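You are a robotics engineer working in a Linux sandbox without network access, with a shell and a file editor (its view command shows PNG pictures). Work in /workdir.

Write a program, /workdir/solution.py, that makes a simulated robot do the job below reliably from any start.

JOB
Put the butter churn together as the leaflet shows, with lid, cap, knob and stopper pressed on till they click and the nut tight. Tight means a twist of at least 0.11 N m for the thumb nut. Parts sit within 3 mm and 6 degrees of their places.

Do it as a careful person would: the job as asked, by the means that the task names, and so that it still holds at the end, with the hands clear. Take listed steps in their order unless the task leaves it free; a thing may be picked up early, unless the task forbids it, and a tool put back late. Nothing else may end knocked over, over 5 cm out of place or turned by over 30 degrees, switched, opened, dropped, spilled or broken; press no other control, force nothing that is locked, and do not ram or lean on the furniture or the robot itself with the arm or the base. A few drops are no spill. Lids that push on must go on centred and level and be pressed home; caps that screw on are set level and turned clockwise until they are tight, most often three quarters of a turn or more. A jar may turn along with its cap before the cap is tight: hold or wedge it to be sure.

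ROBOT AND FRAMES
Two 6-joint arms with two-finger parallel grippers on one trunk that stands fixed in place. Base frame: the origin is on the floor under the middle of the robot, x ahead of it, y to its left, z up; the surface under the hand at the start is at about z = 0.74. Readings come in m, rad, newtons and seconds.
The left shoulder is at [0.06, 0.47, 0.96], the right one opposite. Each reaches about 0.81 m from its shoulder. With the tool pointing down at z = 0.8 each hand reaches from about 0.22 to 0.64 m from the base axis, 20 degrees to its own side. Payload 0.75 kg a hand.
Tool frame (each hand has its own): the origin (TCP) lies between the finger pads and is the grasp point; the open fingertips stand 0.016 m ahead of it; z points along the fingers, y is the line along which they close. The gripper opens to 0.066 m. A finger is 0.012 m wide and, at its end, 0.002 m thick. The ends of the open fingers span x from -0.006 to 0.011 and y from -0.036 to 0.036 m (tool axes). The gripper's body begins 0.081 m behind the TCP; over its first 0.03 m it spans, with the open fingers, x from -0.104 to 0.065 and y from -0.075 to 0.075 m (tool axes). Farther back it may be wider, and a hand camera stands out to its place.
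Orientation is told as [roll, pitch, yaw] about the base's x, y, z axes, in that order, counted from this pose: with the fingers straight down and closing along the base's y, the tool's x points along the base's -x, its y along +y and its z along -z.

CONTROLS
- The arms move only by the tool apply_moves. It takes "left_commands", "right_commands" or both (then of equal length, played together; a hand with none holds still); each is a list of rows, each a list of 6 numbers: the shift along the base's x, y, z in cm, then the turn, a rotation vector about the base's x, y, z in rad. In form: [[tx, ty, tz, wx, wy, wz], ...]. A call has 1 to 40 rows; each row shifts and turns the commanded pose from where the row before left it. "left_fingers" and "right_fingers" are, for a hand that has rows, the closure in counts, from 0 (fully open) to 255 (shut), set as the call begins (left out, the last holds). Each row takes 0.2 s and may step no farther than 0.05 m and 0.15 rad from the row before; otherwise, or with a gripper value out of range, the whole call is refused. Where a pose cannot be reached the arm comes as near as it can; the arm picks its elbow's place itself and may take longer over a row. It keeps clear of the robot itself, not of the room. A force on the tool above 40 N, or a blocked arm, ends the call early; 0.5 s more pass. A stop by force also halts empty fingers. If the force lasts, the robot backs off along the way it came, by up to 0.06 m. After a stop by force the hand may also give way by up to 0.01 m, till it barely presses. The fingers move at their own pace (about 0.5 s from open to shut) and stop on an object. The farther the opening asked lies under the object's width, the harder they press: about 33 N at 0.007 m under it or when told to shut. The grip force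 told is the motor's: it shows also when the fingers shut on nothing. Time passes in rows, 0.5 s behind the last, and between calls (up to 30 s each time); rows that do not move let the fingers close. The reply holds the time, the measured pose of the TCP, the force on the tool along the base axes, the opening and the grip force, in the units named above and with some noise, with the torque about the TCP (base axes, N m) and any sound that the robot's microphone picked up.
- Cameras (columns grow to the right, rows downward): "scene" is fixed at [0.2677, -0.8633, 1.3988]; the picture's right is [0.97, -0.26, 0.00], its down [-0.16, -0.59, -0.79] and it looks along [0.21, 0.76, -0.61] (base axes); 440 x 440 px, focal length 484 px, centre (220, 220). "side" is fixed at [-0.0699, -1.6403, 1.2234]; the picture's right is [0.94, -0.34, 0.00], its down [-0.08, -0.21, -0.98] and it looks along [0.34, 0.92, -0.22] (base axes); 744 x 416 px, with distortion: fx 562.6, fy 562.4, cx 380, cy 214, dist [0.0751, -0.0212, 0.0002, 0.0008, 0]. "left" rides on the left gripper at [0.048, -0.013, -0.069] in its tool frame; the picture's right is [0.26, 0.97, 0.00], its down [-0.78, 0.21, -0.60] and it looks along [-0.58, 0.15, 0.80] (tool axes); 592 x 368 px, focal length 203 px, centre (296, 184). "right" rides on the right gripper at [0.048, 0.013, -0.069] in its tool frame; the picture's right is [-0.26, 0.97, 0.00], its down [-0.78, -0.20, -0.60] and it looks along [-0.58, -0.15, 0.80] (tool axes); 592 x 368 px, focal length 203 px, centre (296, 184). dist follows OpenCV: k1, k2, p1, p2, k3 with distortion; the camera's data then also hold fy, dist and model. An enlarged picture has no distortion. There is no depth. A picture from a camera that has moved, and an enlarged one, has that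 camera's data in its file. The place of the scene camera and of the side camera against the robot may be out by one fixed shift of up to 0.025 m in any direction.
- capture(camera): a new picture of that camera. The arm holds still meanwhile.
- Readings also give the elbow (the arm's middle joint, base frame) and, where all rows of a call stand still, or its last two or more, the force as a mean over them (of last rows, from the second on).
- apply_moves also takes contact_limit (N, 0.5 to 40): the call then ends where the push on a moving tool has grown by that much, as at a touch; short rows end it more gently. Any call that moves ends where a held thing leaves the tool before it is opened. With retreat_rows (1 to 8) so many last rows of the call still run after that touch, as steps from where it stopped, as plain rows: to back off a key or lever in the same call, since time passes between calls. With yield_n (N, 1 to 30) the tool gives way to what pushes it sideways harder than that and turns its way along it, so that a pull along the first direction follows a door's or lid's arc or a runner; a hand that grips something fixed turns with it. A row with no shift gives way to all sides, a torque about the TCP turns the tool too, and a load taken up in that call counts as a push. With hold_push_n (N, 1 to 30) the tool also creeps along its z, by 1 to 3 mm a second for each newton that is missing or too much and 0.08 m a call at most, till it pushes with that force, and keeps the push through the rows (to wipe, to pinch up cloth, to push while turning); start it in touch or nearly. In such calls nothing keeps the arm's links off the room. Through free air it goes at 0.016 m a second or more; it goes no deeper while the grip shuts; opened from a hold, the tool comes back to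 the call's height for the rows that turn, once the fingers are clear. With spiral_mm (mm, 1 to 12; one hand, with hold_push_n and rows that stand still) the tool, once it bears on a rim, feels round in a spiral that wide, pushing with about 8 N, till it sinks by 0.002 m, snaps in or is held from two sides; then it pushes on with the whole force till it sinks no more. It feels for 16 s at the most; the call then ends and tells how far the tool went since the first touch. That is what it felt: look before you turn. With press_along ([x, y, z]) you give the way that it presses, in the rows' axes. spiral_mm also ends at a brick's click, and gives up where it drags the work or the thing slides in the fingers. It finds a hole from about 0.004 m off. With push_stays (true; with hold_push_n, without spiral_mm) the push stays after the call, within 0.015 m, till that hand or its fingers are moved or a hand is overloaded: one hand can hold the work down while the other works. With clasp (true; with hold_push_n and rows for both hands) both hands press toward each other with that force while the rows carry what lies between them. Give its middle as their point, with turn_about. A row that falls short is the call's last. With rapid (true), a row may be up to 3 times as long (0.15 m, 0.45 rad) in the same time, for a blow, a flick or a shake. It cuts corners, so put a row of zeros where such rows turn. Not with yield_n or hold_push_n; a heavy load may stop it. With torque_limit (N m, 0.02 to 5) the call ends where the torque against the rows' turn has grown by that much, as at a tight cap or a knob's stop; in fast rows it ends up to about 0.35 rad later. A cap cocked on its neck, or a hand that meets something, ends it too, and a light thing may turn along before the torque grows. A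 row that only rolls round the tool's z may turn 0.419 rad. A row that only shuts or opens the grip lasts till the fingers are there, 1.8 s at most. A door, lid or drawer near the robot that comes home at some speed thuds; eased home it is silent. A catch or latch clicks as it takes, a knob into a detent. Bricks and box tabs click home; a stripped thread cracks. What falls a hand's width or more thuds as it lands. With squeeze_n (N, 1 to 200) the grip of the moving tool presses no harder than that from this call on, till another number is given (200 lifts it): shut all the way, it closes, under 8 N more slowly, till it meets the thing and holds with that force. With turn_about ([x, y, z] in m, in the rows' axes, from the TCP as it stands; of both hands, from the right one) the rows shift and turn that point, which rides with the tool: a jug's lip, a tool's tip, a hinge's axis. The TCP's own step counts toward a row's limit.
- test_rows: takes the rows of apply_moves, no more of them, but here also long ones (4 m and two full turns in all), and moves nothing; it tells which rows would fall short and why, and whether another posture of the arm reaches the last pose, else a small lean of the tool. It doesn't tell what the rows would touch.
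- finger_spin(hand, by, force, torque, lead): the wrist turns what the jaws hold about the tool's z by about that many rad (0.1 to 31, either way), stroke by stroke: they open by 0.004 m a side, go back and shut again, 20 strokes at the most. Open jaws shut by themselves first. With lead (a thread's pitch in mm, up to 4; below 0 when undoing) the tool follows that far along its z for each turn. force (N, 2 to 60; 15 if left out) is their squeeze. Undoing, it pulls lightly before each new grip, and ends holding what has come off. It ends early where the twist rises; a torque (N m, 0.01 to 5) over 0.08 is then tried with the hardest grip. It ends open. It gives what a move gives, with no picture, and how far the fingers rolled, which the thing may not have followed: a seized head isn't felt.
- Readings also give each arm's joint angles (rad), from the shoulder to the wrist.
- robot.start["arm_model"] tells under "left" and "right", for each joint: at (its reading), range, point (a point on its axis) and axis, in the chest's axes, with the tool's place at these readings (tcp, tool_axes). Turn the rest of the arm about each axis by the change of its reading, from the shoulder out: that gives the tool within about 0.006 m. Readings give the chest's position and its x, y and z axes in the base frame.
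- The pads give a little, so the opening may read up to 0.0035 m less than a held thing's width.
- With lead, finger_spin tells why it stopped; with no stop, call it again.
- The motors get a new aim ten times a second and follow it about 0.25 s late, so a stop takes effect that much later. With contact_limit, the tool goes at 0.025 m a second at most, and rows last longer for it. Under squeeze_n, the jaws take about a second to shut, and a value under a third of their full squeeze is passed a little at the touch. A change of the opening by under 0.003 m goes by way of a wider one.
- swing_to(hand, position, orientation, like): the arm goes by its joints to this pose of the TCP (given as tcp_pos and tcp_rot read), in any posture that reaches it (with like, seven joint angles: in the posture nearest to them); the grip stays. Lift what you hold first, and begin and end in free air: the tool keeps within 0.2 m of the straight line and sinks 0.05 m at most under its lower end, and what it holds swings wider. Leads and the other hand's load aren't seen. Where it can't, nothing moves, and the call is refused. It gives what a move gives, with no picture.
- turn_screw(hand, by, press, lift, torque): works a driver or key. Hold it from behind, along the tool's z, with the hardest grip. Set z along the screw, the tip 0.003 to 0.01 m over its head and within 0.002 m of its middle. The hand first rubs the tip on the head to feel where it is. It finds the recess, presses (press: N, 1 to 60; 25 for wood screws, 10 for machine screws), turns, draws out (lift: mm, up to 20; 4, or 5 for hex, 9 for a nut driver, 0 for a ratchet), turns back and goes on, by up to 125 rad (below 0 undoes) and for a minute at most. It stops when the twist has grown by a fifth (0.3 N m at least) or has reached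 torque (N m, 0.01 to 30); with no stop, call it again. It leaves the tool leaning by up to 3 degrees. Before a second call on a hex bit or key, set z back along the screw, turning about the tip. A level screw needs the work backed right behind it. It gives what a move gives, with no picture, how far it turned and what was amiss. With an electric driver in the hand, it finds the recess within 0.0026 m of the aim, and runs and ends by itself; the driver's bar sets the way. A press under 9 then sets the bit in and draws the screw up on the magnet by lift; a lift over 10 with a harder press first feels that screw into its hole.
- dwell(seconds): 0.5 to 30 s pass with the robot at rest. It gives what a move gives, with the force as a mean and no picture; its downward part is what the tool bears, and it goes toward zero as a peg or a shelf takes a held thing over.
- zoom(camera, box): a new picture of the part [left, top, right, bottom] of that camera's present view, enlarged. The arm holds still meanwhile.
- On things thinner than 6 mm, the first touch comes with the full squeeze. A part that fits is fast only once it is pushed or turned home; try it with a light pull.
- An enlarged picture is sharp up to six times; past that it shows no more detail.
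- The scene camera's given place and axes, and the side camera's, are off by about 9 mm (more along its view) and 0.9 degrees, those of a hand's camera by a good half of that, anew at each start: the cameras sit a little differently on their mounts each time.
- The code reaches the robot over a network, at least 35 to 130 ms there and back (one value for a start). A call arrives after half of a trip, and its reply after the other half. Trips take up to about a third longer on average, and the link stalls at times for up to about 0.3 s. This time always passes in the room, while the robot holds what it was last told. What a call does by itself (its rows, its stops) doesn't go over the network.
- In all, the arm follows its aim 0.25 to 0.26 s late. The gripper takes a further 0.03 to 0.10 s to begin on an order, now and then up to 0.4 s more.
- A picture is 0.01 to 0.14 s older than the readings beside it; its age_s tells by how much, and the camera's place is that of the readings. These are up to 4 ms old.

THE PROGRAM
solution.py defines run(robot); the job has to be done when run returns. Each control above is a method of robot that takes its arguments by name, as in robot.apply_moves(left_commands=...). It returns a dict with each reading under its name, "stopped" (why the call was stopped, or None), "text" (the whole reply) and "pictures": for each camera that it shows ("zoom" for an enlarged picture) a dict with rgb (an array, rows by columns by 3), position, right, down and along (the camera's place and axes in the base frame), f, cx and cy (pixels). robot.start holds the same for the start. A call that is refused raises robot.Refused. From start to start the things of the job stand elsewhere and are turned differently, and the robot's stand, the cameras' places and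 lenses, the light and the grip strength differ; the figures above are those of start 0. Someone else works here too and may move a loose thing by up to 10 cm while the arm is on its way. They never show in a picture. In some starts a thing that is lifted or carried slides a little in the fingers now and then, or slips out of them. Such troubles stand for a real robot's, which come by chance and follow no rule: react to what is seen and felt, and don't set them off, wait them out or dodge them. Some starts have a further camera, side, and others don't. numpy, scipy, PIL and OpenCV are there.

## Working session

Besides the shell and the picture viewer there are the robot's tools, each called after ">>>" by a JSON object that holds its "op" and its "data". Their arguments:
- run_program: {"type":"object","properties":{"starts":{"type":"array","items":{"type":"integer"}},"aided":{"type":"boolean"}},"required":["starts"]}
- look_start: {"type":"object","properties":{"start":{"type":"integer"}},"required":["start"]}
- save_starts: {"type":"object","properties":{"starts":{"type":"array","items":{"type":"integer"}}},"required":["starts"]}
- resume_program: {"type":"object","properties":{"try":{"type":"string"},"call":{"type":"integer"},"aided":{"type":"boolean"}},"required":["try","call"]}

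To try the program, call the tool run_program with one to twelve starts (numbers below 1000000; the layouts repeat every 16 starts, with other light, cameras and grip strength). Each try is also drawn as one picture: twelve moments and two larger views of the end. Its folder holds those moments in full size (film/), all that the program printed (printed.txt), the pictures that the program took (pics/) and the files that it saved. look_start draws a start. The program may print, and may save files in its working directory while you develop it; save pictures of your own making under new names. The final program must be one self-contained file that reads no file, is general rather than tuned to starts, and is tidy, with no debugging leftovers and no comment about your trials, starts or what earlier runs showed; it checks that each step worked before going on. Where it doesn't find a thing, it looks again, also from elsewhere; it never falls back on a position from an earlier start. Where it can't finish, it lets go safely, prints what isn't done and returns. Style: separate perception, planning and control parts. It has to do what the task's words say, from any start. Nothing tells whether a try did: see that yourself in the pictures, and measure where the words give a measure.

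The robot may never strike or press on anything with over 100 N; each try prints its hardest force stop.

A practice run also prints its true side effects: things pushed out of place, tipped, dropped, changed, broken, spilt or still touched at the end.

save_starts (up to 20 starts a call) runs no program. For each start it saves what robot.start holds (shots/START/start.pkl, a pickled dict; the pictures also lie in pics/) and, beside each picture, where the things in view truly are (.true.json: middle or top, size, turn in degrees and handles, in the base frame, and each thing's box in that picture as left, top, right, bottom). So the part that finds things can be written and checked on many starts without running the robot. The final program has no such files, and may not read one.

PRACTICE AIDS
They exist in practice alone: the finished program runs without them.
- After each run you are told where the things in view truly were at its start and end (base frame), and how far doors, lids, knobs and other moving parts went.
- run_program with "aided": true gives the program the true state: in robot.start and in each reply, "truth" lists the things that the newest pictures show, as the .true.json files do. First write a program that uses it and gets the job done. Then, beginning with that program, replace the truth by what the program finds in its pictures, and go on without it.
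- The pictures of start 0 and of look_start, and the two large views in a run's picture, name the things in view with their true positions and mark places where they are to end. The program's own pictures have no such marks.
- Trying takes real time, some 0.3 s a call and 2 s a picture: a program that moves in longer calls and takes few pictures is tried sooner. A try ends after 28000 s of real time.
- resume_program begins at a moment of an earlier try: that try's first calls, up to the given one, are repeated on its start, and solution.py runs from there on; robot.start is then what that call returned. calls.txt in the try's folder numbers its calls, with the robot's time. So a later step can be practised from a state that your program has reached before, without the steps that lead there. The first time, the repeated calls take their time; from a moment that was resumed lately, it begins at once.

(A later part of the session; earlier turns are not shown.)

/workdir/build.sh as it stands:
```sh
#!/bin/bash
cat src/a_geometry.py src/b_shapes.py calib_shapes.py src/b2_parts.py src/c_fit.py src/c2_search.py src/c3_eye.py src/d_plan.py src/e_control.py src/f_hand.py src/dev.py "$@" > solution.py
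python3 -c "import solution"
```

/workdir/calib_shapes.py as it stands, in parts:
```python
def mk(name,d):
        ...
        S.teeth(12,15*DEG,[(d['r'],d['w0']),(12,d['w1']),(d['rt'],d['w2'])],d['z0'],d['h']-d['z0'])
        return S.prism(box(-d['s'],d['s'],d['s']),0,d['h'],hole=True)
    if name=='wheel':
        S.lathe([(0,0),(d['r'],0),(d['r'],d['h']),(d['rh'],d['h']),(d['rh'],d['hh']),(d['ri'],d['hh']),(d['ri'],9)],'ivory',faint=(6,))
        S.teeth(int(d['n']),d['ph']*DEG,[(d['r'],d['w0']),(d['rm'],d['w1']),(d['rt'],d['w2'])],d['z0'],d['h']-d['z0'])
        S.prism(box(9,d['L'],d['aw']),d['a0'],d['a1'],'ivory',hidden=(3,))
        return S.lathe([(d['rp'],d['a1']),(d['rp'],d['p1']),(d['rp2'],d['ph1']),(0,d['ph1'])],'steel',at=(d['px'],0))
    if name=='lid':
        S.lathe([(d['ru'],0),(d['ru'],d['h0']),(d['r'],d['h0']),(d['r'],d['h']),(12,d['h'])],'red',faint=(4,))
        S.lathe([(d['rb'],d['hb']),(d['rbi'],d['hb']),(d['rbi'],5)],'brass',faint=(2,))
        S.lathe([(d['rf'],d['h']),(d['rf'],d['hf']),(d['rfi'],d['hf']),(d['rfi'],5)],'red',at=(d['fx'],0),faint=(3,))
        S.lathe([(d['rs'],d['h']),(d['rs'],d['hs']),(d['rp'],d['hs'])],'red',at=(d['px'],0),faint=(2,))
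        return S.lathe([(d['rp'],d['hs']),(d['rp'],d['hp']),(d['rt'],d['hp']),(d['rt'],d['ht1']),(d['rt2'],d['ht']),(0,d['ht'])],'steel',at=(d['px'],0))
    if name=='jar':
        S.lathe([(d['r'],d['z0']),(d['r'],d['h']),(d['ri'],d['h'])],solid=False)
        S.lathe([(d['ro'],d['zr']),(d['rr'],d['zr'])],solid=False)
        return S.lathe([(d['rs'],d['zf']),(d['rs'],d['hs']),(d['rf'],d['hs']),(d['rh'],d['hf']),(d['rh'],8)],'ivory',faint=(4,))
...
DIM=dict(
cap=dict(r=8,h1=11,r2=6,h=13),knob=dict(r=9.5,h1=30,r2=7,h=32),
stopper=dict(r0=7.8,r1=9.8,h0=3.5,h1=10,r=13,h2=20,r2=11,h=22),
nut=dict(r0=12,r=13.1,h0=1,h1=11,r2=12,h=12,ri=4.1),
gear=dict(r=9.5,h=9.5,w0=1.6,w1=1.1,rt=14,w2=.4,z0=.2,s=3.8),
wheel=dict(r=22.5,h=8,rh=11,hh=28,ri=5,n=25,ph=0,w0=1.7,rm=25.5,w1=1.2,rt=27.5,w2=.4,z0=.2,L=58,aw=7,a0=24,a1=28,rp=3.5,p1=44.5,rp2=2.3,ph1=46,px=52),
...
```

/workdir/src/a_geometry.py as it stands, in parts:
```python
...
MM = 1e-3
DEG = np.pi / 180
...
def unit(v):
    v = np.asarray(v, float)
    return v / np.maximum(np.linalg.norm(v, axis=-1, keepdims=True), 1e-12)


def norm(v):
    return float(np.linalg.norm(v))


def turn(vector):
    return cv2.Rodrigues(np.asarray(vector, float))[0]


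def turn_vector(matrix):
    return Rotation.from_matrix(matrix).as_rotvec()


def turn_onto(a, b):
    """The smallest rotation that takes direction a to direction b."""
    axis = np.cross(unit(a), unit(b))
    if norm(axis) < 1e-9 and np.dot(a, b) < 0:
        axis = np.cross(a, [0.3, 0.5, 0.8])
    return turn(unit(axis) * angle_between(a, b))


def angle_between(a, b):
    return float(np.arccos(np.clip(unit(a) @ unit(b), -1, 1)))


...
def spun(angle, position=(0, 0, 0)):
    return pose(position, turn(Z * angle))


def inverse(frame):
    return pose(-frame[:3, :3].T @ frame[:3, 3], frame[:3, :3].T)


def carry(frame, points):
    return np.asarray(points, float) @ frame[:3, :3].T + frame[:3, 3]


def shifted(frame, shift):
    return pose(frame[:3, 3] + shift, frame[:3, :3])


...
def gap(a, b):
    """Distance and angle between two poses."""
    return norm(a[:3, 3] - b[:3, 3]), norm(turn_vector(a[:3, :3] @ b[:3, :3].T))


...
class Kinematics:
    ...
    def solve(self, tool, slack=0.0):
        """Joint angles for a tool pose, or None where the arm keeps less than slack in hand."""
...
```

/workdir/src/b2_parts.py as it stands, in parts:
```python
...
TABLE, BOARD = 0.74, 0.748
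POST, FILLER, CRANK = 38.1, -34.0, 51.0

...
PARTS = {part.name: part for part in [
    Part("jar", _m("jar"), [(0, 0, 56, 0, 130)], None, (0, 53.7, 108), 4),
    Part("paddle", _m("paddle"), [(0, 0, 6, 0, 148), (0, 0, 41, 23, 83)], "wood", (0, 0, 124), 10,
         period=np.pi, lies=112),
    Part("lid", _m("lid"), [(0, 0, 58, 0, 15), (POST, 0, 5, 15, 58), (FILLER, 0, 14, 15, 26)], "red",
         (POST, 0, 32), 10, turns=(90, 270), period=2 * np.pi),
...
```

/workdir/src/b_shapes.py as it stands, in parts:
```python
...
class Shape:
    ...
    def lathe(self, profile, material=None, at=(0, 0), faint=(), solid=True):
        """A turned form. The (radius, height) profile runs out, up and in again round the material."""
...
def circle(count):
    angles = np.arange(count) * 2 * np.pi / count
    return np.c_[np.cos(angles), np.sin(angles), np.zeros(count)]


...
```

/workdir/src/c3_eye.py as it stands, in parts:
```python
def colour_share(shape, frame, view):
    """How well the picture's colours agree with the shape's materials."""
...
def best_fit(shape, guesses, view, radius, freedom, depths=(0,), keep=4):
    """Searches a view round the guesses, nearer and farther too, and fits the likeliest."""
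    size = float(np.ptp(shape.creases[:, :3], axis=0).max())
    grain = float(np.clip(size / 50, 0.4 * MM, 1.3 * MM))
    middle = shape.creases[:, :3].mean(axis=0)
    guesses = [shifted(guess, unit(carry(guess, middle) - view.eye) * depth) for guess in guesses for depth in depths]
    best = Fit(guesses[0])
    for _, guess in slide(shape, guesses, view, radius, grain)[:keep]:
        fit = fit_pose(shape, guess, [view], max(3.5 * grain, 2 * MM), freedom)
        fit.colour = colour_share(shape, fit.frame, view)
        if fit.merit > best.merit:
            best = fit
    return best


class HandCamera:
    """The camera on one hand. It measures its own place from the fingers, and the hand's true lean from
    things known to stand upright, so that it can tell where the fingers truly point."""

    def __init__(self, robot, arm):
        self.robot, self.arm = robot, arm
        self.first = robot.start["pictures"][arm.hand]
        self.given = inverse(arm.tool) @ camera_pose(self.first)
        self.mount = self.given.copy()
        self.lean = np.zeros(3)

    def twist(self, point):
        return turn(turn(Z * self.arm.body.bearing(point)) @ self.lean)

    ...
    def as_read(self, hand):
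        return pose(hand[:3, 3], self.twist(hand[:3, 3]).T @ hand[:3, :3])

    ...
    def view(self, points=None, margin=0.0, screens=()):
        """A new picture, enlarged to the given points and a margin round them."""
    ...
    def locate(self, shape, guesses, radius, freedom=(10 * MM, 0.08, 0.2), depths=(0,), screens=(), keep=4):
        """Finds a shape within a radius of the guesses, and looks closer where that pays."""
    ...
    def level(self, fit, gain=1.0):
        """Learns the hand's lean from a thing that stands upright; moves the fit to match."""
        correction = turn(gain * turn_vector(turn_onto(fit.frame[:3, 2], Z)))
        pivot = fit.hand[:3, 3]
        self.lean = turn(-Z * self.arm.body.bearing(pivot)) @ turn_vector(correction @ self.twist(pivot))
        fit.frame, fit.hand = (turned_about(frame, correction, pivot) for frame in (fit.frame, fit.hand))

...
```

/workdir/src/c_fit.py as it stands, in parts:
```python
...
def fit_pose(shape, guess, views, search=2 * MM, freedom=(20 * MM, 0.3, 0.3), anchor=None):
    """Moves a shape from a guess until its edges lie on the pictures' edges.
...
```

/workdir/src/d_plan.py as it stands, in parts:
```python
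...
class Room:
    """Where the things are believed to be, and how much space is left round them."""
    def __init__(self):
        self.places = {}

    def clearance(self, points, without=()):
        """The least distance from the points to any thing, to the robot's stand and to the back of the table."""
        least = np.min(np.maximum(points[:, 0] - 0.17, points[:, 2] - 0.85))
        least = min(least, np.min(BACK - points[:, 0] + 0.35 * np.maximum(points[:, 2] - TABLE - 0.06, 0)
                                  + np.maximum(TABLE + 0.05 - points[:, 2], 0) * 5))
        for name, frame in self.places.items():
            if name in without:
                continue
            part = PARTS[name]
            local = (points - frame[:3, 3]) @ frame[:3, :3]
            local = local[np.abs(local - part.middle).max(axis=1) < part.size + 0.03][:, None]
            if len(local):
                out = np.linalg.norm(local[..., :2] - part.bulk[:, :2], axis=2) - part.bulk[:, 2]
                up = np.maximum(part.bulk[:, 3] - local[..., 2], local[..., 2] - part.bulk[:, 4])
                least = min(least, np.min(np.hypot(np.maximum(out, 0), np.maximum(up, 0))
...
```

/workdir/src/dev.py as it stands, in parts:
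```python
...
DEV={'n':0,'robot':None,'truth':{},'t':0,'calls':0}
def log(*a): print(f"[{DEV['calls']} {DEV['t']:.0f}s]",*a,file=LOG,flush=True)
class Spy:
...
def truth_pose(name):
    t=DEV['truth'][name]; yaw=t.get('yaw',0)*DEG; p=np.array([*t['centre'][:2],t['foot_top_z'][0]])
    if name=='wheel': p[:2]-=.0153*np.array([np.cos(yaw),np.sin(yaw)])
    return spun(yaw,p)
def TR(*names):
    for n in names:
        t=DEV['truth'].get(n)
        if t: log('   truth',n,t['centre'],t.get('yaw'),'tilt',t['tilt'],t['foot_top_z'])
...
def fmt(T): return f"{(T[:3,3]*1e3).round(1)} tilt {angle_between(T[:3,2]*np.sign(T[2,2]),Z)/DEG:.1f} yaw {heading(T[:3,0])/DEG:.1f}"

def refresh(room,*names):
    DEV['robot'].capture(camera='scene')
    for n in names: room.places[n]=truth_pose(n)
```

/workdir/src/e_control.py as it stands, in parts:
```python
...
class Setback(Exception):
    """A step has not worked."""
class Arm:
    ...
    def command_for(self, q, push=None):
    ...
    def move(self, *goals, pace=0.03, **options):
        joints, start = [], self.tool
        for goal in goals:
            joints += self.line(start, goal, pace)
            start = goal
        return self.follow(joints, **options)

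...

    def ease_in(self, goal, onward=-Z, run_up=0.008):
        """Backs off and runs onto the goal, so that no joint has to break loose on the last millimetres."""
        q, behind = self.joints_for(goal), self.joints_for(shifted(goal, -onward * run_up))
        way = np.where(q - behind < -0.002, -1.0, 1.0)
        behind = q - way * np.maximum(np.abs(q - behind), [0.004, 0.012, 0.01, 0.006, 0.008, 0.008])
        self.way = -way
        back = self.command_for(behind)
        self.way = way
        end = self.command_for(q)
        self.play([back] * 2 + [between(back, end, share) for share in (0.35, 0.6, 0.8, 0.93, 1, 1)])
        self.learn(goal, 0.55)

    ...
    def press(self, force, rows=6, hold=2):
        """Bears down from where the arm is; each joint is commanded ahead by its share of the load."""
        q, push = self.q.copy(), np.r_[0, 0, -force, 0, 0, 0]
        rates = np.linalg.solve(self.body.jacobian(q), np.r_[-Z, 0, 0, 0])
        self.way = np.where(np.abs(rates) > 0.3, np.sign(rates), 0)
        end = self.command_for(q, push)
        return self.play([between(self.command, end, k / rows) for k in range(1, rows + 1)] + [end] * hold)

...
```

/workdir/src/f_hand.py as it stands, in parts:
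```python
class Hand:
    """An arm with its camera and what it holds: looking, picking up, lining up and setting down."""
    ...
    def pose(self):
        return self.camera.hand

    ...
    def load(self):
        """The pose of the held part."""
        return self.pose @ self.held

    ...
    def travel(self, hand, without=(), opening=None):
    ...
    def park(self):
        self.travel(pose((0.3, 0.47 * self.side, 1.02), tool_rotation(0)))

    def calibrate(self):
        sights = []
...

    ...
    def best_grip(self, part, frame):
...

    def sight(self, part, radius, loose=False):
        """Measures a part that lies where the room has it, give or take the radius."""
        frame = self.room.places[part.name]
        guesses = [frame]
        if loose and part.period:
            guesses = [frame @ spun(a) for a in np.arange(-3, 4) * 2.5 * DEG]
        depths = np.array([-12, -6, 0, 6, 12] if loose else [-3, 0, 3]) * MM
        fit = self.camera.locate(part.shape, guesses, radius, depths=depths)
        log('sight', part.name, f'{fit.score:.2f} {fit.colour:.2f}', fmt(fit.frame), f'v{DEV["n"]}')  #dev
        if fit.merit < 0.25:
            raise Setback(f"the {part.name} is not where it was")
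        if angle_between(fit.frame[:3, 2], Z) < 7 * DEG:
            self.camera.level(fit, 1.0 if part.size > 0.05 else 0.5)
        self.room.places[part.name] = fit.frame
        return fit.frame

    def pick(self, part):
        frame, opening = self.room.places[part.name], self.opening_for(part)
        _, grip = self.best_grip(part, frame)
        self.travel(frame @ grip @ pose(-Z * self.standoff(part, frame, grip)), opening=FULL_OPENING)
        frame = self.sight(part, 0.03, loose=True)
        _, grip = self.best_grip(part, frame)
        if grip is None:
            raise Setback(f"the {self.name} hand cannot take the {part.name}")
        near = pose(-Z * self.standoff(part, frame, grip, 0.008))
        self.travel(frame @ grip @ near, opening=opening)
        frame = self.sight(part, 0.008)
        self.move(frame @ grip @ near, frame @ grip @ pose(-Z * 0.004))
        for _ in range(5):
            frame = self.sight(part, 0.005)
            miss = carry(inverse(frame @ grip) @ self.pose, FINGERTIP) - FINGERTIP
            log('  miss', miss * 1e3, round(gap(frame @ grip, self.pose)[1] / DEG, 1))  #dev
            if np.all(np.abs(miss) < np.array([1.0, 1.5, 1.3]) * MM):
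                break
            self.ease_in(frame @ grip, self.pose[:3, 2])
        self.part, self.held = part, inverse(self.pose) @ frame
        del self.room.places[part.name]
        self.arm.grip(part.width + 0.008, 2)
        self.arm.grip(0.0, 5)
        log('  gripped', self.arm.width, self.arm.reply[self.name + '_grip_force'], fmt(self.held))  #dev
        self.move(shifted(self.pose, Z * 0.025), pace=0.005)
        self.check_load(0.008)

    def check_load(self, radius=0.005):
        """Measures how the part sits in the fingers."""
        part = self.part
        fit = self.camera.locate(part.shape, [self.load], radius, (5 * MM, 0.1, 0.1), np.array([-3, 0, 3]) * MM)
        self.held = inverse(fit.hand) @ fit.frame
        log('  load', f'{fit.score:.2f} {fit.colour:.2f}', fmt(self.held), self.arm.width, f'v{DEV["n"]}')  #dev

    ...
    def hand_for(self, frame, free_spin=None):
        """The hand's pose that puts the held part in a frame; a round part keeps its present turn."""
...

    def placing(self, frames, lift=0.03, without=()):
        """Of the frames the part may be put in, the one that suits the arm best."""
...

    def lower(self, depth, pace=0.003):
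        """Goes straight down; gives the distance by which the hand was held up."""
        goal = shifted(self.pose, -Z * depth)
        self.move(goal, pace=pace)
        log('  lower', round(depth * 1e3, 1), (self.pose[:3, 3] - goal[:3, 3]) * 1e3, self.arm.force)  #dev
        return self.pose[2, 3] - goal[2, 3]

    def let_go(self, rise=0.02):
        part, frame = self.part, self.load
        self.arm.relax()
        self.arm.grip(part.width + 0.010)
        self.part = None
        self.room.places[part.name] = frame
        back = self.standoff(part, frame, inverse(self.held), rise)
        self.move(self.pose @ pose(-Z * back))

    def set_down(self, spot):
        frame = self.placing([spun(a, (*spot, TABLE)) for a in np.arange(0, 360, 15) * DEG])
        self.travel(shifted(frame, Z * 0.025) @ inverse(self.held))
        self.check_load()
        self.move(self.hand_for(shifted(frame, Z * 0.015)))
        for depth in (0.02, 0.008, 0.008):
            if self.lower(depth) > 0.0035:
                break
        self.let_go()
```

View /workdir/tmp/a.png

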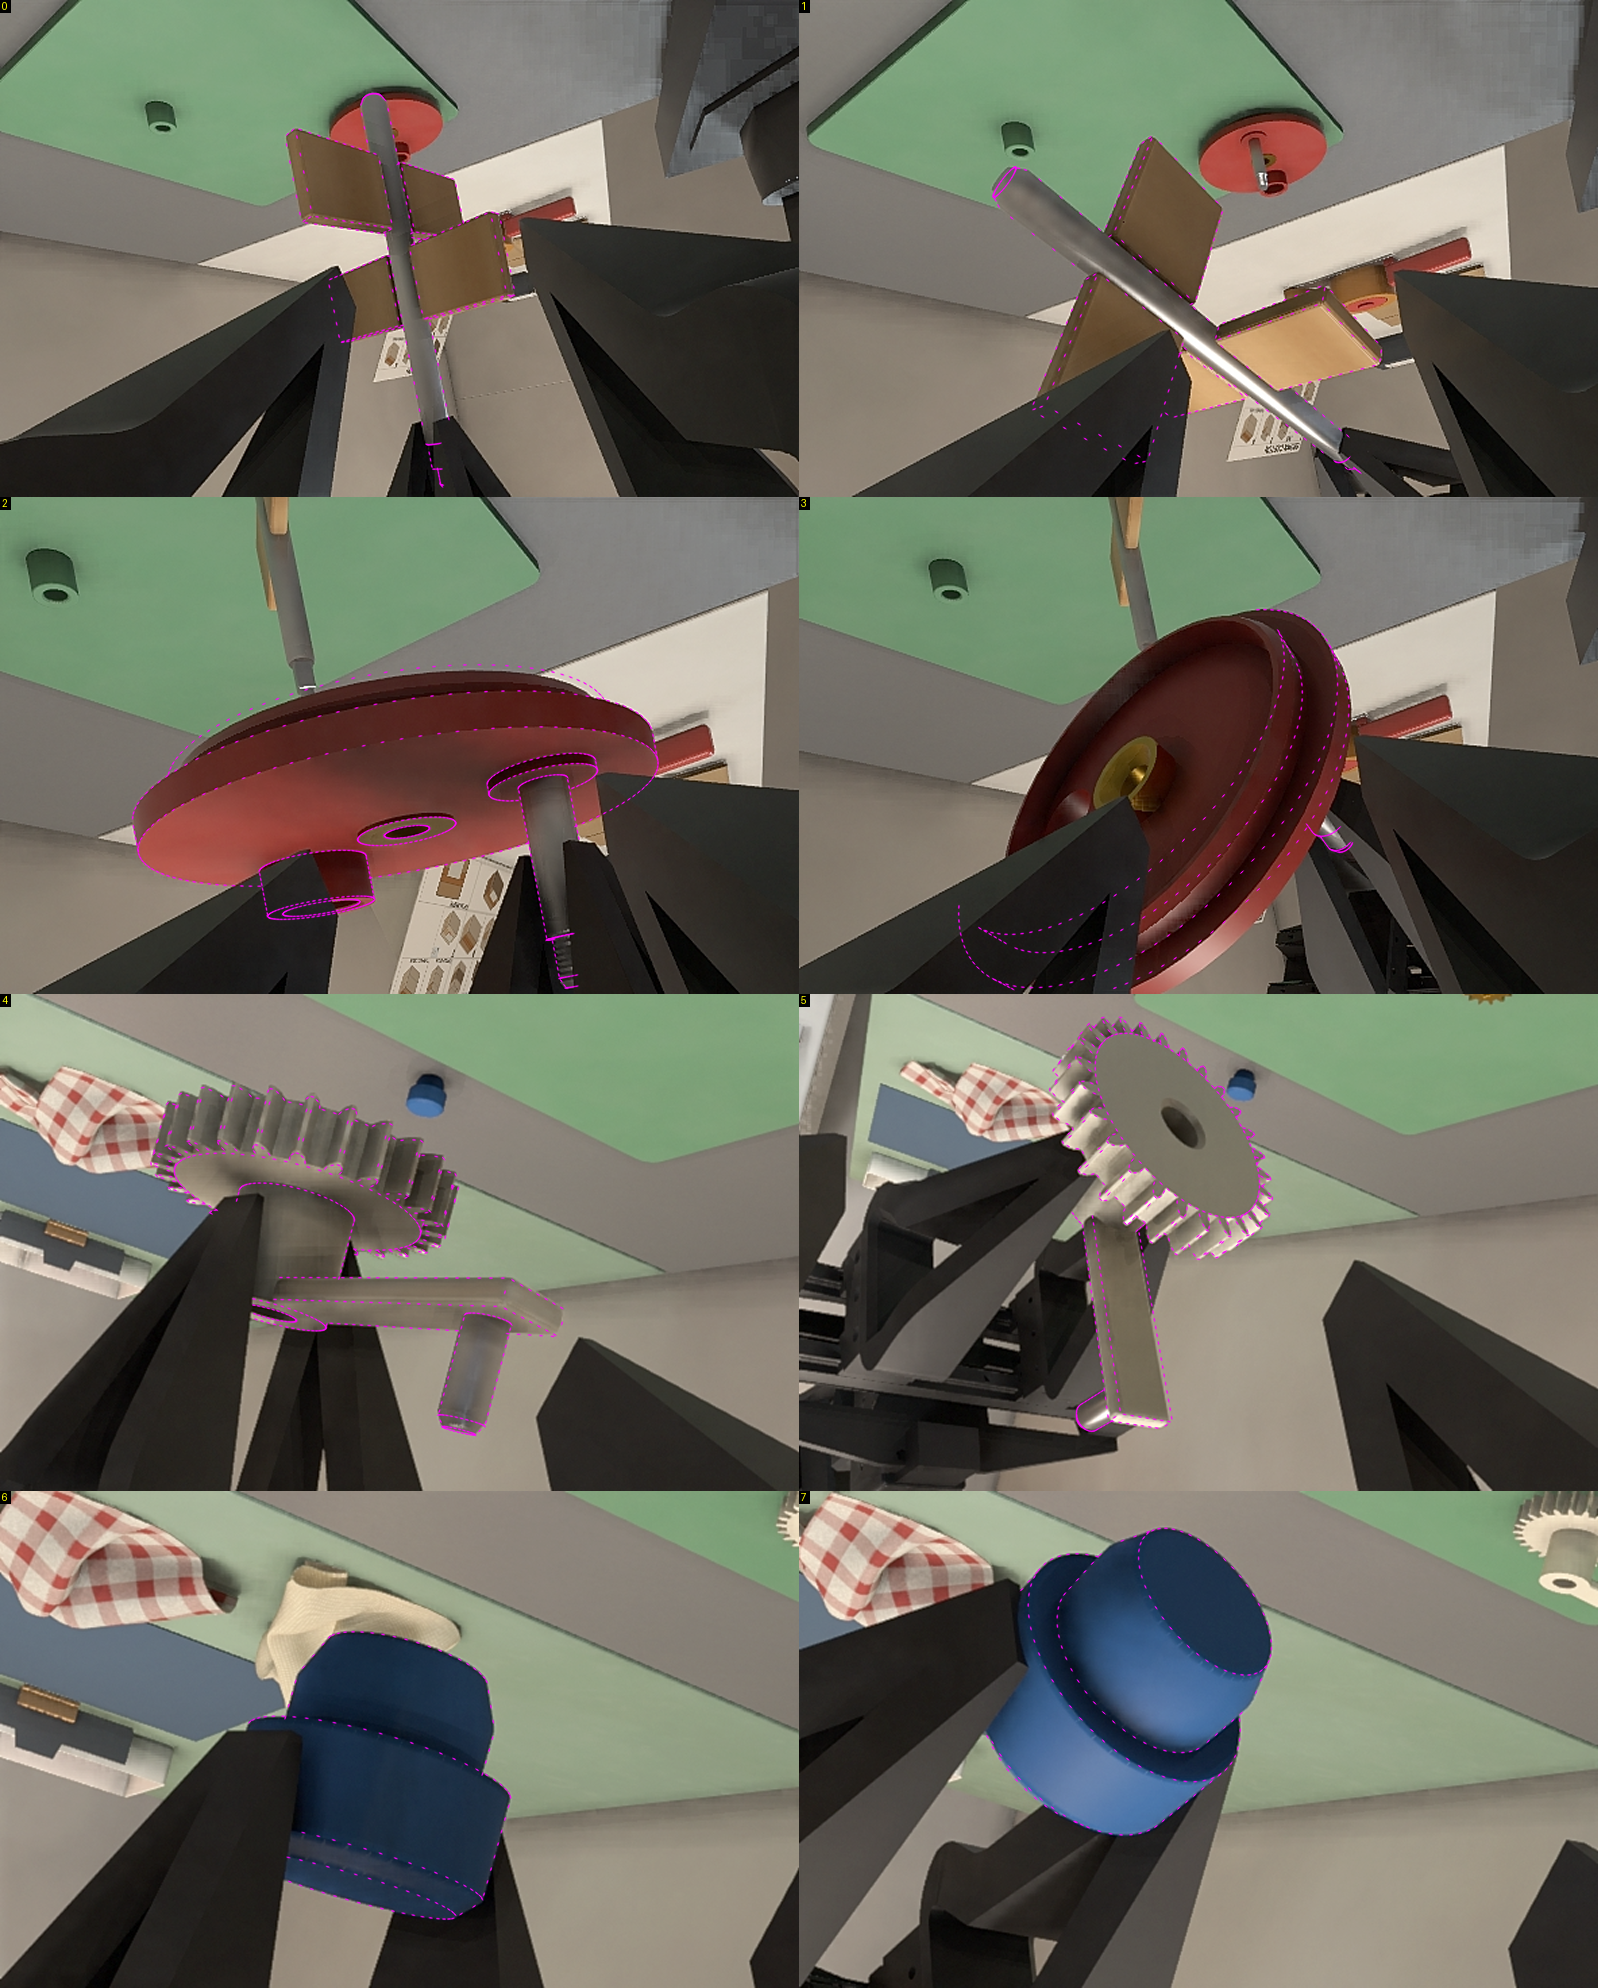

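```bash
cd /workdir && cat >> calib_shapes.py <<'E'
DIM['lid'].update(ru=48.5,h0=8.2,h=14.2,rb=11.5,hb=15.2,rbi=5.3,rf=13.9,hf=25.8,rfi=10,fx=-34,rs=11,hs=16.2,px=38,rp=5,hp=47.3,rt=4,ht=57.6)
DIM['wheel'].update(h=9.6,hh=30.2,a0=25.6,a1=29.6,rp=3.4,ph1=46.1,p1=45.1,px=50.7,L=58.1)
DIM['paddle'].update(h1=129.8,h2=139.3,rp=2.6,h3=145.6,b0=23.7,b1=50.7,b2=57.9,b3=84.7)
DIM['stopper'].update(r0=8,h0=4,h2=19.9)
E
python3 - <<'E'
p='calib_shapes.py'; s=open(p).read()
s=s.replace("S.lathe([(d['ru'],0),(d['ru'],d['h0']),(d['r'],d['h0'])","S.lathe([(d['ru'],0),(51,d['h0']),(d['r'],d['h0'])")
open(p,'w').write(s)
p='src/b2_parts.py'; s=open(p).read()
s=s.replace("38.1, -34.0, 51.0","38.0, -34.0, 50.7")
open(p,'w').write(s)

p='src/c3_eye.py'; s=open(p).read()
s=s.replace('''        if fit.merit > best.merit:
            best = fit
    return best
''','''        if fit.merit > best.merit:
            best = fit
    return rocked(shape, best, view, freedom) if size > 0.07 and freedom[1] > 0.03 else best


def rocked(shape, fit, view, freedom):
    """A tall or wide thing can fit at its foot and miss at its top: tries it leaning each way."""
    for lap in range(3):
        start = fit
        for way in circle(6) @ turn(Z * lap):
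            other = fit_pose(shape, start.frame @ pose(rotation=turn(way * 2 * DEG)), [view], 3 * MM, freedom)
            if other.score > fit.score + 0.01 and other.count > 0.8 * fit.count:
                fit = other
        if fit is start:
            break
    fit.colour = colour_share(shape, fit.frame, view)
    return fit
''')
open(p,'w').write(s)

p='src/c_fit.py'; s=open(p).read()
open(p,'w').write(s)

p='src/d_plan.py'; s=open(p).read()
s=s.replace('''        self.places = {}

''','''        self.places = {}
        self.built = []

    def update(self, name, frame):
        """Notes a thing's place; the parts of the churn move together."""
        change = frame @ inverse(self.places[name]) if name in self.built else None
        for other in self.built if change is not None else ():
            self.places[other] = change @ self.places[other]
        self.places[name] = frame

    def screens(self, name, point):
        """The things near a point that may hide the named one."""
        return [(PARTS[other].shape, frame) for other, frame in self.places.items()
                if other != name and norm((frame[:3, 3] - point)[:2]) < 0.09]

''')
open(p,'w').write(s)

p='src/e_control.py'; s=open(p).read()
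s=s.replace('''    def ease_in(self, goal''','''    def rebase(self):
        """Takes the present command to be the right one for where the arm is."""
        model = self.command_for(self.q)
        self.shift += self.command[:3, 3] - model[:3, 3]
        self.twist = self.twist @ model[:3, :3].T @ self.command[:3, :3]

    def ease_in(self, goal''')
open(p,'w').write(s)

p='src/f_hand.py'; s=open(p).read()
a=s.index("    def sight(self"); b=s.index("    def pick(self")
s=s[:a]+'''    def measure(self, part, frame, radius, loose=False, freedom=(10 * MM, 0.08, 0.2)):
        """Fits a part that is in the given frame, give or take the radius."""
        guesses = [frame]
        if loose and part.period:
            guesses = [frame @ spun(a) for a in np.arange(-3, 4) * 2.5 * DEG]
        depths = np.array([-12, -6, 0, 6, 12] if loose else [-3, 0, 3]) * MM
        screens = self.room.screens(part.name, frame[:3, 3])
        if self.part and self.part is not part:
            screens.append((self.part.shape, self.load))
        fit = self.camera.locate(part.shape, guesses, radius, freedom, depths, screens)
        if not part.period:
            fit.frame[:3, :3] = turn_onto(frame[:3, 2], fit.frame[:3, 2]) @ frame[:3, :3]
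        return fit

    def sight(self, part, radius, loose=False, level=True):
        """Measures a part that lies where the room has it."""
        fit = self.measure(part, self.room.places[part.name], radius, loose)
        log('sight', part.name, f'{fit.score:.2f} {fit.colour:.2f}', fmt(fit.frame), f'v{DEV["n"]}')  #dev
        if fit.merit < 0.22:
            raise Setback(f"the {part.name} is not where it was")
        if level and fit.score > 0.5 and angle_between(fit.frame[:3, 2], Z) < 7 * DEG:
            self.camera.level(fit, 1.0 if part.size > 0.05 else 0.5)
        self.room.update(part.name, fit.frame)
        return fit.frame

'''+s[b:]
s=s.replace('''        fit = self.camera.locate(part.shape, [self.load], radius, (5 * MM, 0.1, 0.1), np.array([-3, 0, 3]) * MM)
''','''        fit = self.measure(part, self.load, radius, freedom=(5 * MM, 0.1, 0.1))
''')
s=s.replace('''        self.move(frame @ grip @ near, frame @ grip @ pose(-Z * 0.004))''','''        self.move(frame @ grip @ near, frame @ grip @ pose(-Z * 0.001))''')
s=s.replace('''            if np.all(np.abs(miss) < np.array([1.0, 1.5, 1.3]) * MM):''','''            if np.all(np.abs(miss) < np.array([1.0, 1.5, 1.3]) * MM * (3 if part.name == "jar" else 1)):''')
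a=s.index("    def lower(self"); b=s.index("    def let_go(self")
s=s[:a]+'''    def line_up(self, aim, tolerance=0.8 * MM, tries=5, point=(0, 0, 0)):
        """Brings the held part to the frame that aim measures."""
        for attempt in range(tries + 1):
            goal = self.hand_for(aim())
            miss = carry(self.load, point) - carry(goal @ self.held, point)
            log('  line up', miss * 1e3, turn_vector(self.pose[:3, :3] @ goal[:3, :3].T) / DEG)  #dev
            if (norm(miss[:2]) < tolerance * (1 + 0.15 * attempt) and abs(miss[2]) < 2 * MM
                    and gap(goal, self.pose)[1] < 1.2 * DEG) or attempt == tries:
                return
            self.ease_in(goal)

    def lower(self, depth, pace=0.002):
        """Goes straight down; gives the distance by which the hand was held up."""
        goal = shifted(self.pose, -Z * depth)
        self.move(goal, pace=pace)
        log('  lower', round(depth * 1e3, 1), (self.pose[:3, 3] - goal[:3, 3]) * 1e3, self.arm.force)  #dev
        return self.pose[2, 3] - goal[2, 3]

'''+s[b:]
s=s.replace('''        self.move(self.hand_for(shifted(frame, Z * 0.015)))
        for depth in (0.02, 0.008, 0.008):
            if self.lower(depth) > 0.0035:
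                break
''','''        self.arm.rebase()
        self.move(self.hand_for(shifted(frame, Z * 0.006)), pace=0.004)
        for depth in (0.008, 0.006, 0.006, 0.006):
            if self.lower(depth) > 0.003:
                break
''')
open(p,'w').write(s)
E
cat >> src/dev.py <<'E'

def checkpoint(name,room,H,extra=None):
    st={'room':(room.places,room.built),'truth':DEV['truth'],'calls':DEV['calls'],'n':DEV['n'],'extra':extra,'start':{k:v for k,v in DEV['robot'].start.items()},
        'H':{k:dict(arm={a:b for a,b in h.arm.__dict__.items() if a not in('robot','body')},mount=h.camera.mount,lean=h.camera.lean,part=h.part and h.part.name,held=h.held) for k,h in H.items()}}
    pickle.dump(st,open(f'ck_{name}.pkl','wb')); log('CHECKPOINT',name,'call',DEV['calls'])
def restore(robot,path):
    st=pickle.load(open(path,'rb')); robot.start=st['start']; DEV.update(truth=st['truth'],calls=st['calls'],n=st['n'])
    room=Room(); room.places,room.built=st['room']; H={k:Hand(robot,k,room) for k in st['H']}
    for k,d in st['H'].items():
        h=H[k]; h.arm.__dict__.update(d['arm']); h.camera.mount=d['mount']; h.camera.lean=d['lean']; h.part=d['part'] and PARTS[d['part']]; h.held=d['held']
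    return room,H,st['extra']
def snap(h,name,pts=None,m=.01):
    v=h.camera.view(pts,m); cv2.imwrite(f's_{name}.jpg',v.rgb[...,::-1])
E
cat > job2.py <<'E'


SPOT=(.29,0)
def choose(H,room,n): return min(H.values(),key=lambda h:h.best_grip(PARTS[n],room.places[n])[0])
def fetch(H,room,n):
    h=choose(H,room,n); log('=====',n,h.name)
    o=H['left' if h.name=='right' else 'right']
    if abs(o.pose[1,3])<.4: o.park()
    try: h.pick(PARTS[n])
    except Setback as e:
        log(e); h.camera.view(); refresh(room,n); h.pick(PARTS[n])
    return h
def do_jar(H,room):
    h=fetch(H,room,'jar'); h.set_down(SPOT); h.sight(PARTS['jar'],.015); TR('jar'); room.built=['jar']
def do_paddle(H,room):
    h=fetch(H,room,'paddle'); J=PARTS['jar']
    at=lambda z: pose(room.places['jar'][:3,3]+Z*z*MM)
    f=h.placing([at(7.5)@spun(a) for a in np.arange(0,360,15)*DEG],lift=.14,without=['jar']); R=pose(rotation=f[:3,:3])
    h.travel(at(150)@R@inverse(h.held))
    h.check_load(); h.sight(J,.02,loose=True)
    h.arm.rebase(); h.move(at(145)@R@inverse(h.held),at(50)@R@inverse(h.held))
    h.check_load()
    def aim(): h.sight(J,.006); return at(28)@R
    h.line_up(aim,1.5*MM)
    h.arm.rebase(); h.lower(h.load[2,3]-at(5)[2,3]); h.check_load(); h.sight(J,.005); log('rel',fmt(inverse(room.places['jar'])@h.load)); TR('paddle','jar')
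    h.let_go(.03); h.sight(J,.005); h.sight(PARTS['paddle'],.008,level=False); log('rel',fmt(inverse(room.places['jar'])@room.places['paddle'])); TR('paddle','jar')
    room.built.append('paddle')
def do_lid(H,room):
    h=fetch(H,room,'lid'); J=PARTS['jar']
    at=lambda z: pose(room.places['jar'][:3,3]+Z*z*MM)
    R=spun(np.pi)
    hand=at(170)@R@inverse(h.held); away=-unit(hand[:3,0]*[1,1,0])
    log('q',h.body.solve(h.camera.as_read(hand)))
    seen=[]
    for k,off in enumerate((.12,.06)):
        T=shifted(at(172)@R@inverse(h.held),away*off)
        h.travel(T) if k==0 else h.move(T)
        if k==0: h.check_load()
        h.sight(J,.02 if k==0 else .008,loose=k==0); room.built=['jar']; h.sight(PARTS['paddle'],.008,level=False); room.built=['jar','paddle']
        seen.append((carry(room.places['jar'],Z*.13),carry(room.places['paddle'],Z*.148)))
    rim,pin=2*np.array(seen[1])-np.array(seen[0]); log('seen',np.array(seen)*1e3,rim*1e3,pin*1e3)
    h.move(pose([*pin[:2],pin[2]+.012])@R@inverse(h.held))
    h.line_up(lambda:pose([*pin[:2],pin[2]+.004])@R,1.5*MM)
    h.arm.rebase(); h.move(pose([*pin[:2],pin[2]-.012])@R@inverse(h.held),pace=.003)
    h.line_up(lambda:pose([*rim[:2],rim[2]+.004])@R,1.2*MM); snap(h,'lid0')
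    h.arm.rebase(); h.lower(.015); h.check_load(); TR('lid','jar','paddle'); log('lid z',(h.load[:3,3]-rim)*1e3)
    checkpoint('lidon',room,H,rim)
    for F in (10,20,30):
        h.arm.press(F); h.check_load(); TR('lid','jar','paddle'); log('press',F,h.arm.force,'lid z',(h.load[:3,3]-rim)*1e3,fmt(h.load)); log(h.arm.reply['text'])
    h.let_go(); h.sight(PARTS['lid'],.005); TR('lid','jar','paddle')
def run(robot):
    robot=Spy(robot); DEV['keep']=True
    room=Room(); H={h:Hand(robot,h,room) for h in ('left','right')}
    for n in PARTS: room.places[n]=truth_pose(n)
    for h in H.values(): h.park()
    for h in H.values(): h.calibrate()
    do_jar(H,room); checkpoint('jar',room,H)
    do_paddle(H,room); checkpoint('paddle',room,H)
    do_lid(H,room); checkpoint('lid',room,H)
E
./build.sh job2.py
```

```text
(no output)
```

>>> {"op": "run_program", "data": {"starts": [0,5], "aided": true}}

```text
start 0: the program crashed; ended at 129 s after 86 calls; force stops 0; side effects: churn lid is still touched; picture: runs/018_start0/film.png
truly, at the start (base frame, m): churn jar middle [0.438, -0.024, 0.805], turned 177.0 degrees; churn paddle middle [0.423, 0.212, 0.822], turned 142.0 degrees; small gear middle [0.576, -0.279, 0.753], turned -115.0 degrees; crank wheel middle [0.628, -0.395, 0.771], turned 19.0 degrees; churn lid middle [0.442, 0.406, 0.777], turned -101.0 degrees; shaft cap middle [0.461, -0.371, 0.754], turned 146.0 degrees; thumb nut middle [0.622, -0.189, 0.754], turned 154.0 degrees; crank knob middle [0.658, -0.096, 0.756], turned -125.0 degrees; filler stopper middle [0.559, -0.525, 0.751], turned -61.0 degrees; parts board middle [0.535, 0.319, 0.753], turned -84.0 degrees; parts board middle [0.572, -0.337, 0.744], turned -90.0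 degrees
truly, at the end (base frame, m): churn jar middle [0.289, -0.002, 0.805], turned 138.0 degrees; churn paddle middle [0.289, -0.001, 0.822], turned 123.0 degrees; small gear middle [0.576, -0.279, 0.753], turned -115.0 degrees; crank wheel middle [0.628, -0.395, 0.771], turned 19.0 degrees; churn lid middle [0.439, 0.408, 0.797], turned -101.0 degrees; shaft cap middle [0.461, -0.371, 0.754], turned 146.0 degrees; thumb nut middle [0.622, -0.189, 0.754], turned 154.0 degrees; crank knob middle [0.658, -0.096, 0.756], turned -125.0 degrees; filler stopper middle [0.559, -0.525, 0.751], turned -61.0 degrees; parts board middle [0.535, 0.319, 0.753], turned -84.0 degrees; parts board middle [0.572, -0.337, 0.744], turned -90.0 degrees
Traceback (most recent call last):
  File "solution.py", line 1478, in run
    do_lid(H,room); checkpoint('lid',room,H)
    ~~~~~~^^^^^^^^
  File "solution.py", line 1456, in do_lid
    h.travel(T) if k==0 else h.move(T)
    ~~~~~~~~^^^
  File "solution.py", line 1182, in travel
    self.arm.joints_for(goal)
    ~~~~~~~~~~~~~~~~~~~^^^^^^
  File "solution.py", line 1043, in joints_for
    raise Setback(f"the {self.hand} arm cannot reach that far")
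<run_path>.Setback: the left arm cannot reach that far

start 5: the program crashed; ended at 136 s after 91 calls; force stops 0; side effects: churn lid is still touched; picture: runs/018_start5/film.png
truly, at the start (base frame, m): churn jar middle [0.4, -0.065, 0.805], turned 91.0 degrees; churn paddle middle [0.506, 0.089, 0.814], turned 30.0 degrees; small gear middle [0.643, -0.385, 0.753], turned 85.0 degrees; crank wheel middle [0.435, -0.434, 0.771], turned -58.0 degrees; churn lid middle [0.516, 0.373, 0.777], turned -101.0 degrees; shaft cap middle [0.441, -0.338, 0.754], turned 63.0 degrees; thumb nut middle [0.642, -0.492, 0.754], turned -78.0 degrees; crank knob middle [0.6, -0.003, 0.756], turned 149.0 degrees; filler stopper middle [0.695, -0.327, 0.759], turned -175.0 degrees; parts board middle [0.559, -0.371, 0.744], turned -86.0 degrees
truly, at the end (base frame, m): churn jar middle [0.289, -0.006, 0.805], turned 62.0 degrees; churn paddle middle [0.289, -0.005, 0.822], turned 6.0 degrees; small gear middle [0.643, -0.385, 0.753], turned 85.0 degrees; crank wheel middle [0.435, -0.434, 0.771], turned -58.0 degrees; churn lid middle [0.516, 0.374, 0.798], turned -101.0 degrees; shaft cap middle [0.441, -0.338, 0.754], turned 63.0 degrees; thumb nut middle [0.642, -0.492, 0.754], turned -78.0 degrees; crank knob middle [0.6, -0.003, 0.756], turned 149.0 degrees; filler stopper middle [0.695, -0.327, 0.759], turned -175.0 degrees; parts board middle [0.567, 0.295, 0.753], turned -90.0 degrees; parts board middle [0.559, -0.371, 0.744], turned -86.0 degrees
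Traceback (most recent call last):
  File "solution.py", line 1478, in run
    do_lid(H,room); checkpoint('lid',room,H)
    ~~~~~~^^^^^^^^
  File "solution.py", line 1456, in do_lid
    h.travel(T) if k==0 else h.move(T)
    ~~~~~~~~^^^
  File "solution.py", line 1182, in travel
    self.arm.joints_for(goal)
    ~~~~~~~~~~~~~~~~~~~^^^^^^
  File "solution.py", line 1043, in joints_for
    raise Setback(f"the {self.hand} arm cannot reach that far")
<run_path>.Setback: the left arm cannot reach that far
```

```bash
cd /workdir && cut -c1-150 runs/018_start0/log.txt; grep -A40 "===== paddle" runs/018_start5/log.txt | cut -c1-150 | head -32
```

```text
[11 14s] calib left 0.84 [ 4.77 -3.01 -3.95] [-0.33  0.29 -0.47]
[20 20s] calib right 0.9 [5.09 1.01 0.91] [ 0.11 -0.06 -0.09]
[20 20s] ===== jar right
[22 28s] sight jar 0.86 0.85 [429.7 -16.1 738.5] tilt 3.1 yaw 177.0 v1
[24 30s] sight jar 0.83 0.77 [437.5 -22.3 741. ] tilt 0.2 yaw 177.0 v2
[26 33s] sight jar 0.80 0.80 [436.9 -22.4 741.5] tilt 0.1 yaw 177.0 v3
[26 33s]   miss [ 1.03 -1.22  2.31] 0.1
[28 36s]   gripped 0.0033 32.9 [  1.9 -52.4 121.7] tilt 0.1 yaw 105.0
[30 38s]   load 0.72 0.72 [ -2.2 -50.8 120.1] tilt 1.3 yaw 104.9 0.0033 v4
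[32 42s]   load 0.70 0.62 [ -2.3 -50.5 120.4] tilt 1.6 yaw 104.9 0.0033 v5
[34 47s]   lower 8.0 [-1.4  0.1  5.5] [ 3.5  9.5 13.4]
[38 52s] sight jar 0.83 0.84 [288.8  -1.  740.9] tilt 0.2 yaw 134.9 v6
[38 52s]    truth jar [0.289, -0.002, 0.805] 138.0 tilt 0 [0.74, 0.87]
[38 52s] CHECKPOINT jar call 38
[38 52s] ===== paddle left
[41 63s] sight paddle 0.70 1.00 [432.  207.  744.6] tilt 2.1 yaw 139.5 v7
[43 65s] sight paddle 0.65 1.00 [424.6 206.1 744.7] tilt 0.2 yaw 139.4 v8
[45 68s] sight paddle 0.63 1.00 [424.5 206.1 745.5] tilt 0.1 yaw 139.2 v9
[45 68s]   miss [-1.32  0.14  1.34] 0.3
[47 70s] sight paddle 0.62 1.00 [424.8 206.1 745.1] tilt 0.0 yaw 139.3 v10
[47 70s]   miss [-1.17 -0.61  1.38] 0.2
[49 73s] sight paddle 0.63 1.00 [424.6 206.  745.7] tilt 0.1 yaw 139.2 v11
[49 73s]   miss [-0.58  0.14  2.06] 0.4
[51 75s] sight paddle 0.64 1.00 [424.7 206.4 745.2] tilt 0.1 yaw 139.3 v12
[51 75s]   miss [-0.18 -0.32  0.22] 0.2
[53 78s]   gripped 0.0086 32.6 [  3.1  -0.1 139.8] tilt 0.2 yaw -0.1
[55 81s]   load 0.63 1.00 [  2.4  -0.7 139.5] tilt 0.6 yaw -0.2 0.0086 v13
[57 89s]   load 0.61 0.99 [  2.4  -0.7 139.2] tilt 0.6 yaw -0.1 0.0086 v14
[58 89s] sight jar 0.48 0.98 [286.2 -10.1 768.1] tilt 1.9 yaw 134.9 v15
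[60 94s]   load 0.64 1.00 [  2.4  -0.7 139.1] tilt 0.6 yaw -0.2 0.0086 v16
[61 94s] sight jar 0.37 1.00 [287.9 -11.6 755.5] tilt 4.5 yaw 134.9 v17
[61 94s]   line up [-1.42  1.5  33.5 ] [ 0.48 -0.13 -0.05]
[63 97s] sight jar 0.76 1.00 [288.4 -12.7 736.7] tilt 0.6 yaw 134.9 v18
[63 97s]   line up [-0.19 -0.4  18.45] [0.52 0.29 0.  ]
[65 100s] sight jar 0.65 1.00 [287.4 -11.3 737.1] tilt 0.0 yaw 134.9 v19
[65 100s]   line up [ 0.73 -0.71  0.13] [-0.03 -0.04  0.06]
[66 104s]   lower 23.1 [0.36 0.16 3.13] [ 2.6 -8.4 11.9]
[67 104s]   load 0.60 1.00 [  5.3  -1.  139.1] tilt 1.3 yaw -0.3 0.0086 v20
[68 104s] sight jar 0.73 0.98 [287.  -11.4 737.2] tilt 0.0 yaw 134.9 v21
[68 104s] rel [ 0.1 -0.2  8. ] tilt 1.0 yaw -14.7
[68 104s]    truth paddle [0.289, -0.002, 0.822] 123.0 tilt 0 [0.748, 0.896]
[68 104s]    truth jar [0.289, -0.002, 0.805] 138.0 tilt 0 [0.74, 0.87]
[72 110s] sight jar 0.84 0.90 [287.8 -11.  736.8] tilt 0.1 yaw 134.9 v22
[73 110s] sight paddle 0.63 1.00 [287.2 -10.8 743.7] tilt 0.5 yaw 120.5 v23
[73 110s] rel [ 0.5 -0.1  6.9] tilt 0.5 yaw -14.4
[73 110s]    truth paddle [0.289, -0.001, 0.822] 123.0 tilt 0 [0.748, 0.896]
[73 110s]    truth jar [0.289, -0.002, 0.805] 138.0 tilt 0 [0.74, 0.87]
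[73 110s] CHECKPOINT paddle call 73
[73 110s] ===== lid left
[76 116s] sight lid 0.75 0.96 [445.1 403.1 747. ] tilt 0.2 yaw -103.9 v24
[78 118s] sight lid 0.71 0.92 [445.2 402.9 746.9] tilt 0.2 yaw -103.9 v25
[80 121s] sight lid 0.68 0.89 [445.2 402.9 747. ] tilt 0.0 yaw -104.0 v26
[80 121s]   miss [ 0.22  0.16 -1.83] 0.3
[82 124s] sight lid 0.70 0.89 [444.9 403.  747.1] tilt 0.0 yaw -104.0 v27
[82 124s]   miss [-0.81  0.94 -0.97] 0.4
[84 127s]   gripped 0.0091 32.5 [ 4.2 37.1 48.9] tilt 0.3 yaw -90.3
[86 129s]   load 0.69 0.79 [ 3.4 38.  48.9] tilt 0.3 yaw -90.0 0.0091 v28
[86 129s] q [-1.21  0.58  1.06  0.02  1.47  0.36]
[42 56s] ===== paddle left
[45 70s] sight paddle 0.70 0.98 [518.   86.6 738. ] tilt 3.9 yaw 26.6 v8
[47 72s] sight paddle 0.64 0.98 [505.5  80.8 738.8] tilt 0.1 yaw 26.3 v9
[49 75s] sight paddle 0.62 0.97 [505.   81.4 738.3] tilt 0.0 yaw 26.0 v10
[49 75s]   miss [1.25 0.1  3.81] 0.6
[51 77s] sight paddle 0.63 0.94 [505.4  81.  739.3] tilt 0.0 yaw 26.0 v11
[51 77s]   miss [ 2.74 -0.3   5.31] 0.5
[53 80s] sight paddle 0.64 0.97 [505.5  81.  739.3] tilt 0.1 yaw 26.0 v12
[53 80s]   miss [ 1.38 -0.61  1.16] 0.2
[55 82s] sight paddle 0.64 0.98 [505.4  81.2 739.5] tilt 0.1 yaw 26.0 v13
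[55 82s]   miss [0.95 1.35 1.91] 0.4
[57 84s] sight paddle 0.66 0.97 [505.3  81.2 739.1] tilt 0.1 yaw 26.1 v14
[57 84s]   miss [-1.13 -0.69 -1.47] 0.6
[60 90s]   gripped 0.0086 34.1 [ 23.4   0.  139.2] tilt 9.8 yaw 104.8
[62 92s]   load 0.58 0.96 [ 22.6  -0.5 137.3] tilt 9.9 yaw 104.9 0.0086 v15
[64 98s]   load 0.57 0.97 [ 22.6  -0.6 137.3] tilt 10.0 yaw 104.9 0.0086 v16
[65 98s] sight jar 0.79 1.00 [287.1 -15.  738.1] tilt 0.4 yaw 59.8 v17
[67 104s]   load 0.58 0.96 [ 22.5  -0.6 137.1] tilt 9.9 yaw 104.8 0.0086 v18
[68 104s] sight jar 0.72 1.00 [285.4 -14.  738.5] tilt 0.1 yaw 59.8 v19
[68 104s]   line up [ 0.82  0.04 21.76] [ 0.14  0.01 -0.16]
[70 106s] sight jar 0.72 0.90 [285.3 -13.8 739. ] tilt 0.0 yaw 59.8 v20
[70 106s]   line up [ 1.15 -0.64 -0.42] [ 0.04 -0.21 -0.15]
[71 110s]   lower 22.6 [ 1.44 -2.9   4.1 ] [ 0.3 -1.6  9.3]
[72 110s]   load 0.54 0.98 [ 26.9  -2.3 136.3] tilt 12.0 yaw 103.7 0.0086 v21
[73 110s] sight jar 0.68 0.64 [284.9 -14.  739.4] tilt 0.1 yaw 59.8 v22
[73 110s] rel [0.3 0.1 8.5] tilt 1.6 yaw -58.9
[73 110s]    truth paddle [0.29, -0.007, 0.822] 6.0 tilt 1 [0.747, 0.897]
[73 110s]    truth jar [0.289, -0.006, 0.805] 62.0 tilt 0 [0.74, 0.87]
[77 116s] sight jar 0.75 0.83 [286.7 -13.7 738.6] tilt 0.2 yaw 59.8 v23
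[78 116s] sight paddle 0.66 1.00 [285.8 -13.3 746.6] tilt 0.5 yaw 1.5 v24
[78 116s] rel [0.3 0.2 8. ] tilt 0.5 yaw -58.3
[78 116s]    truth paddle [0.289, -0.005, 0.822] 6.0 tilt 0 [0.748, 0.896]
```

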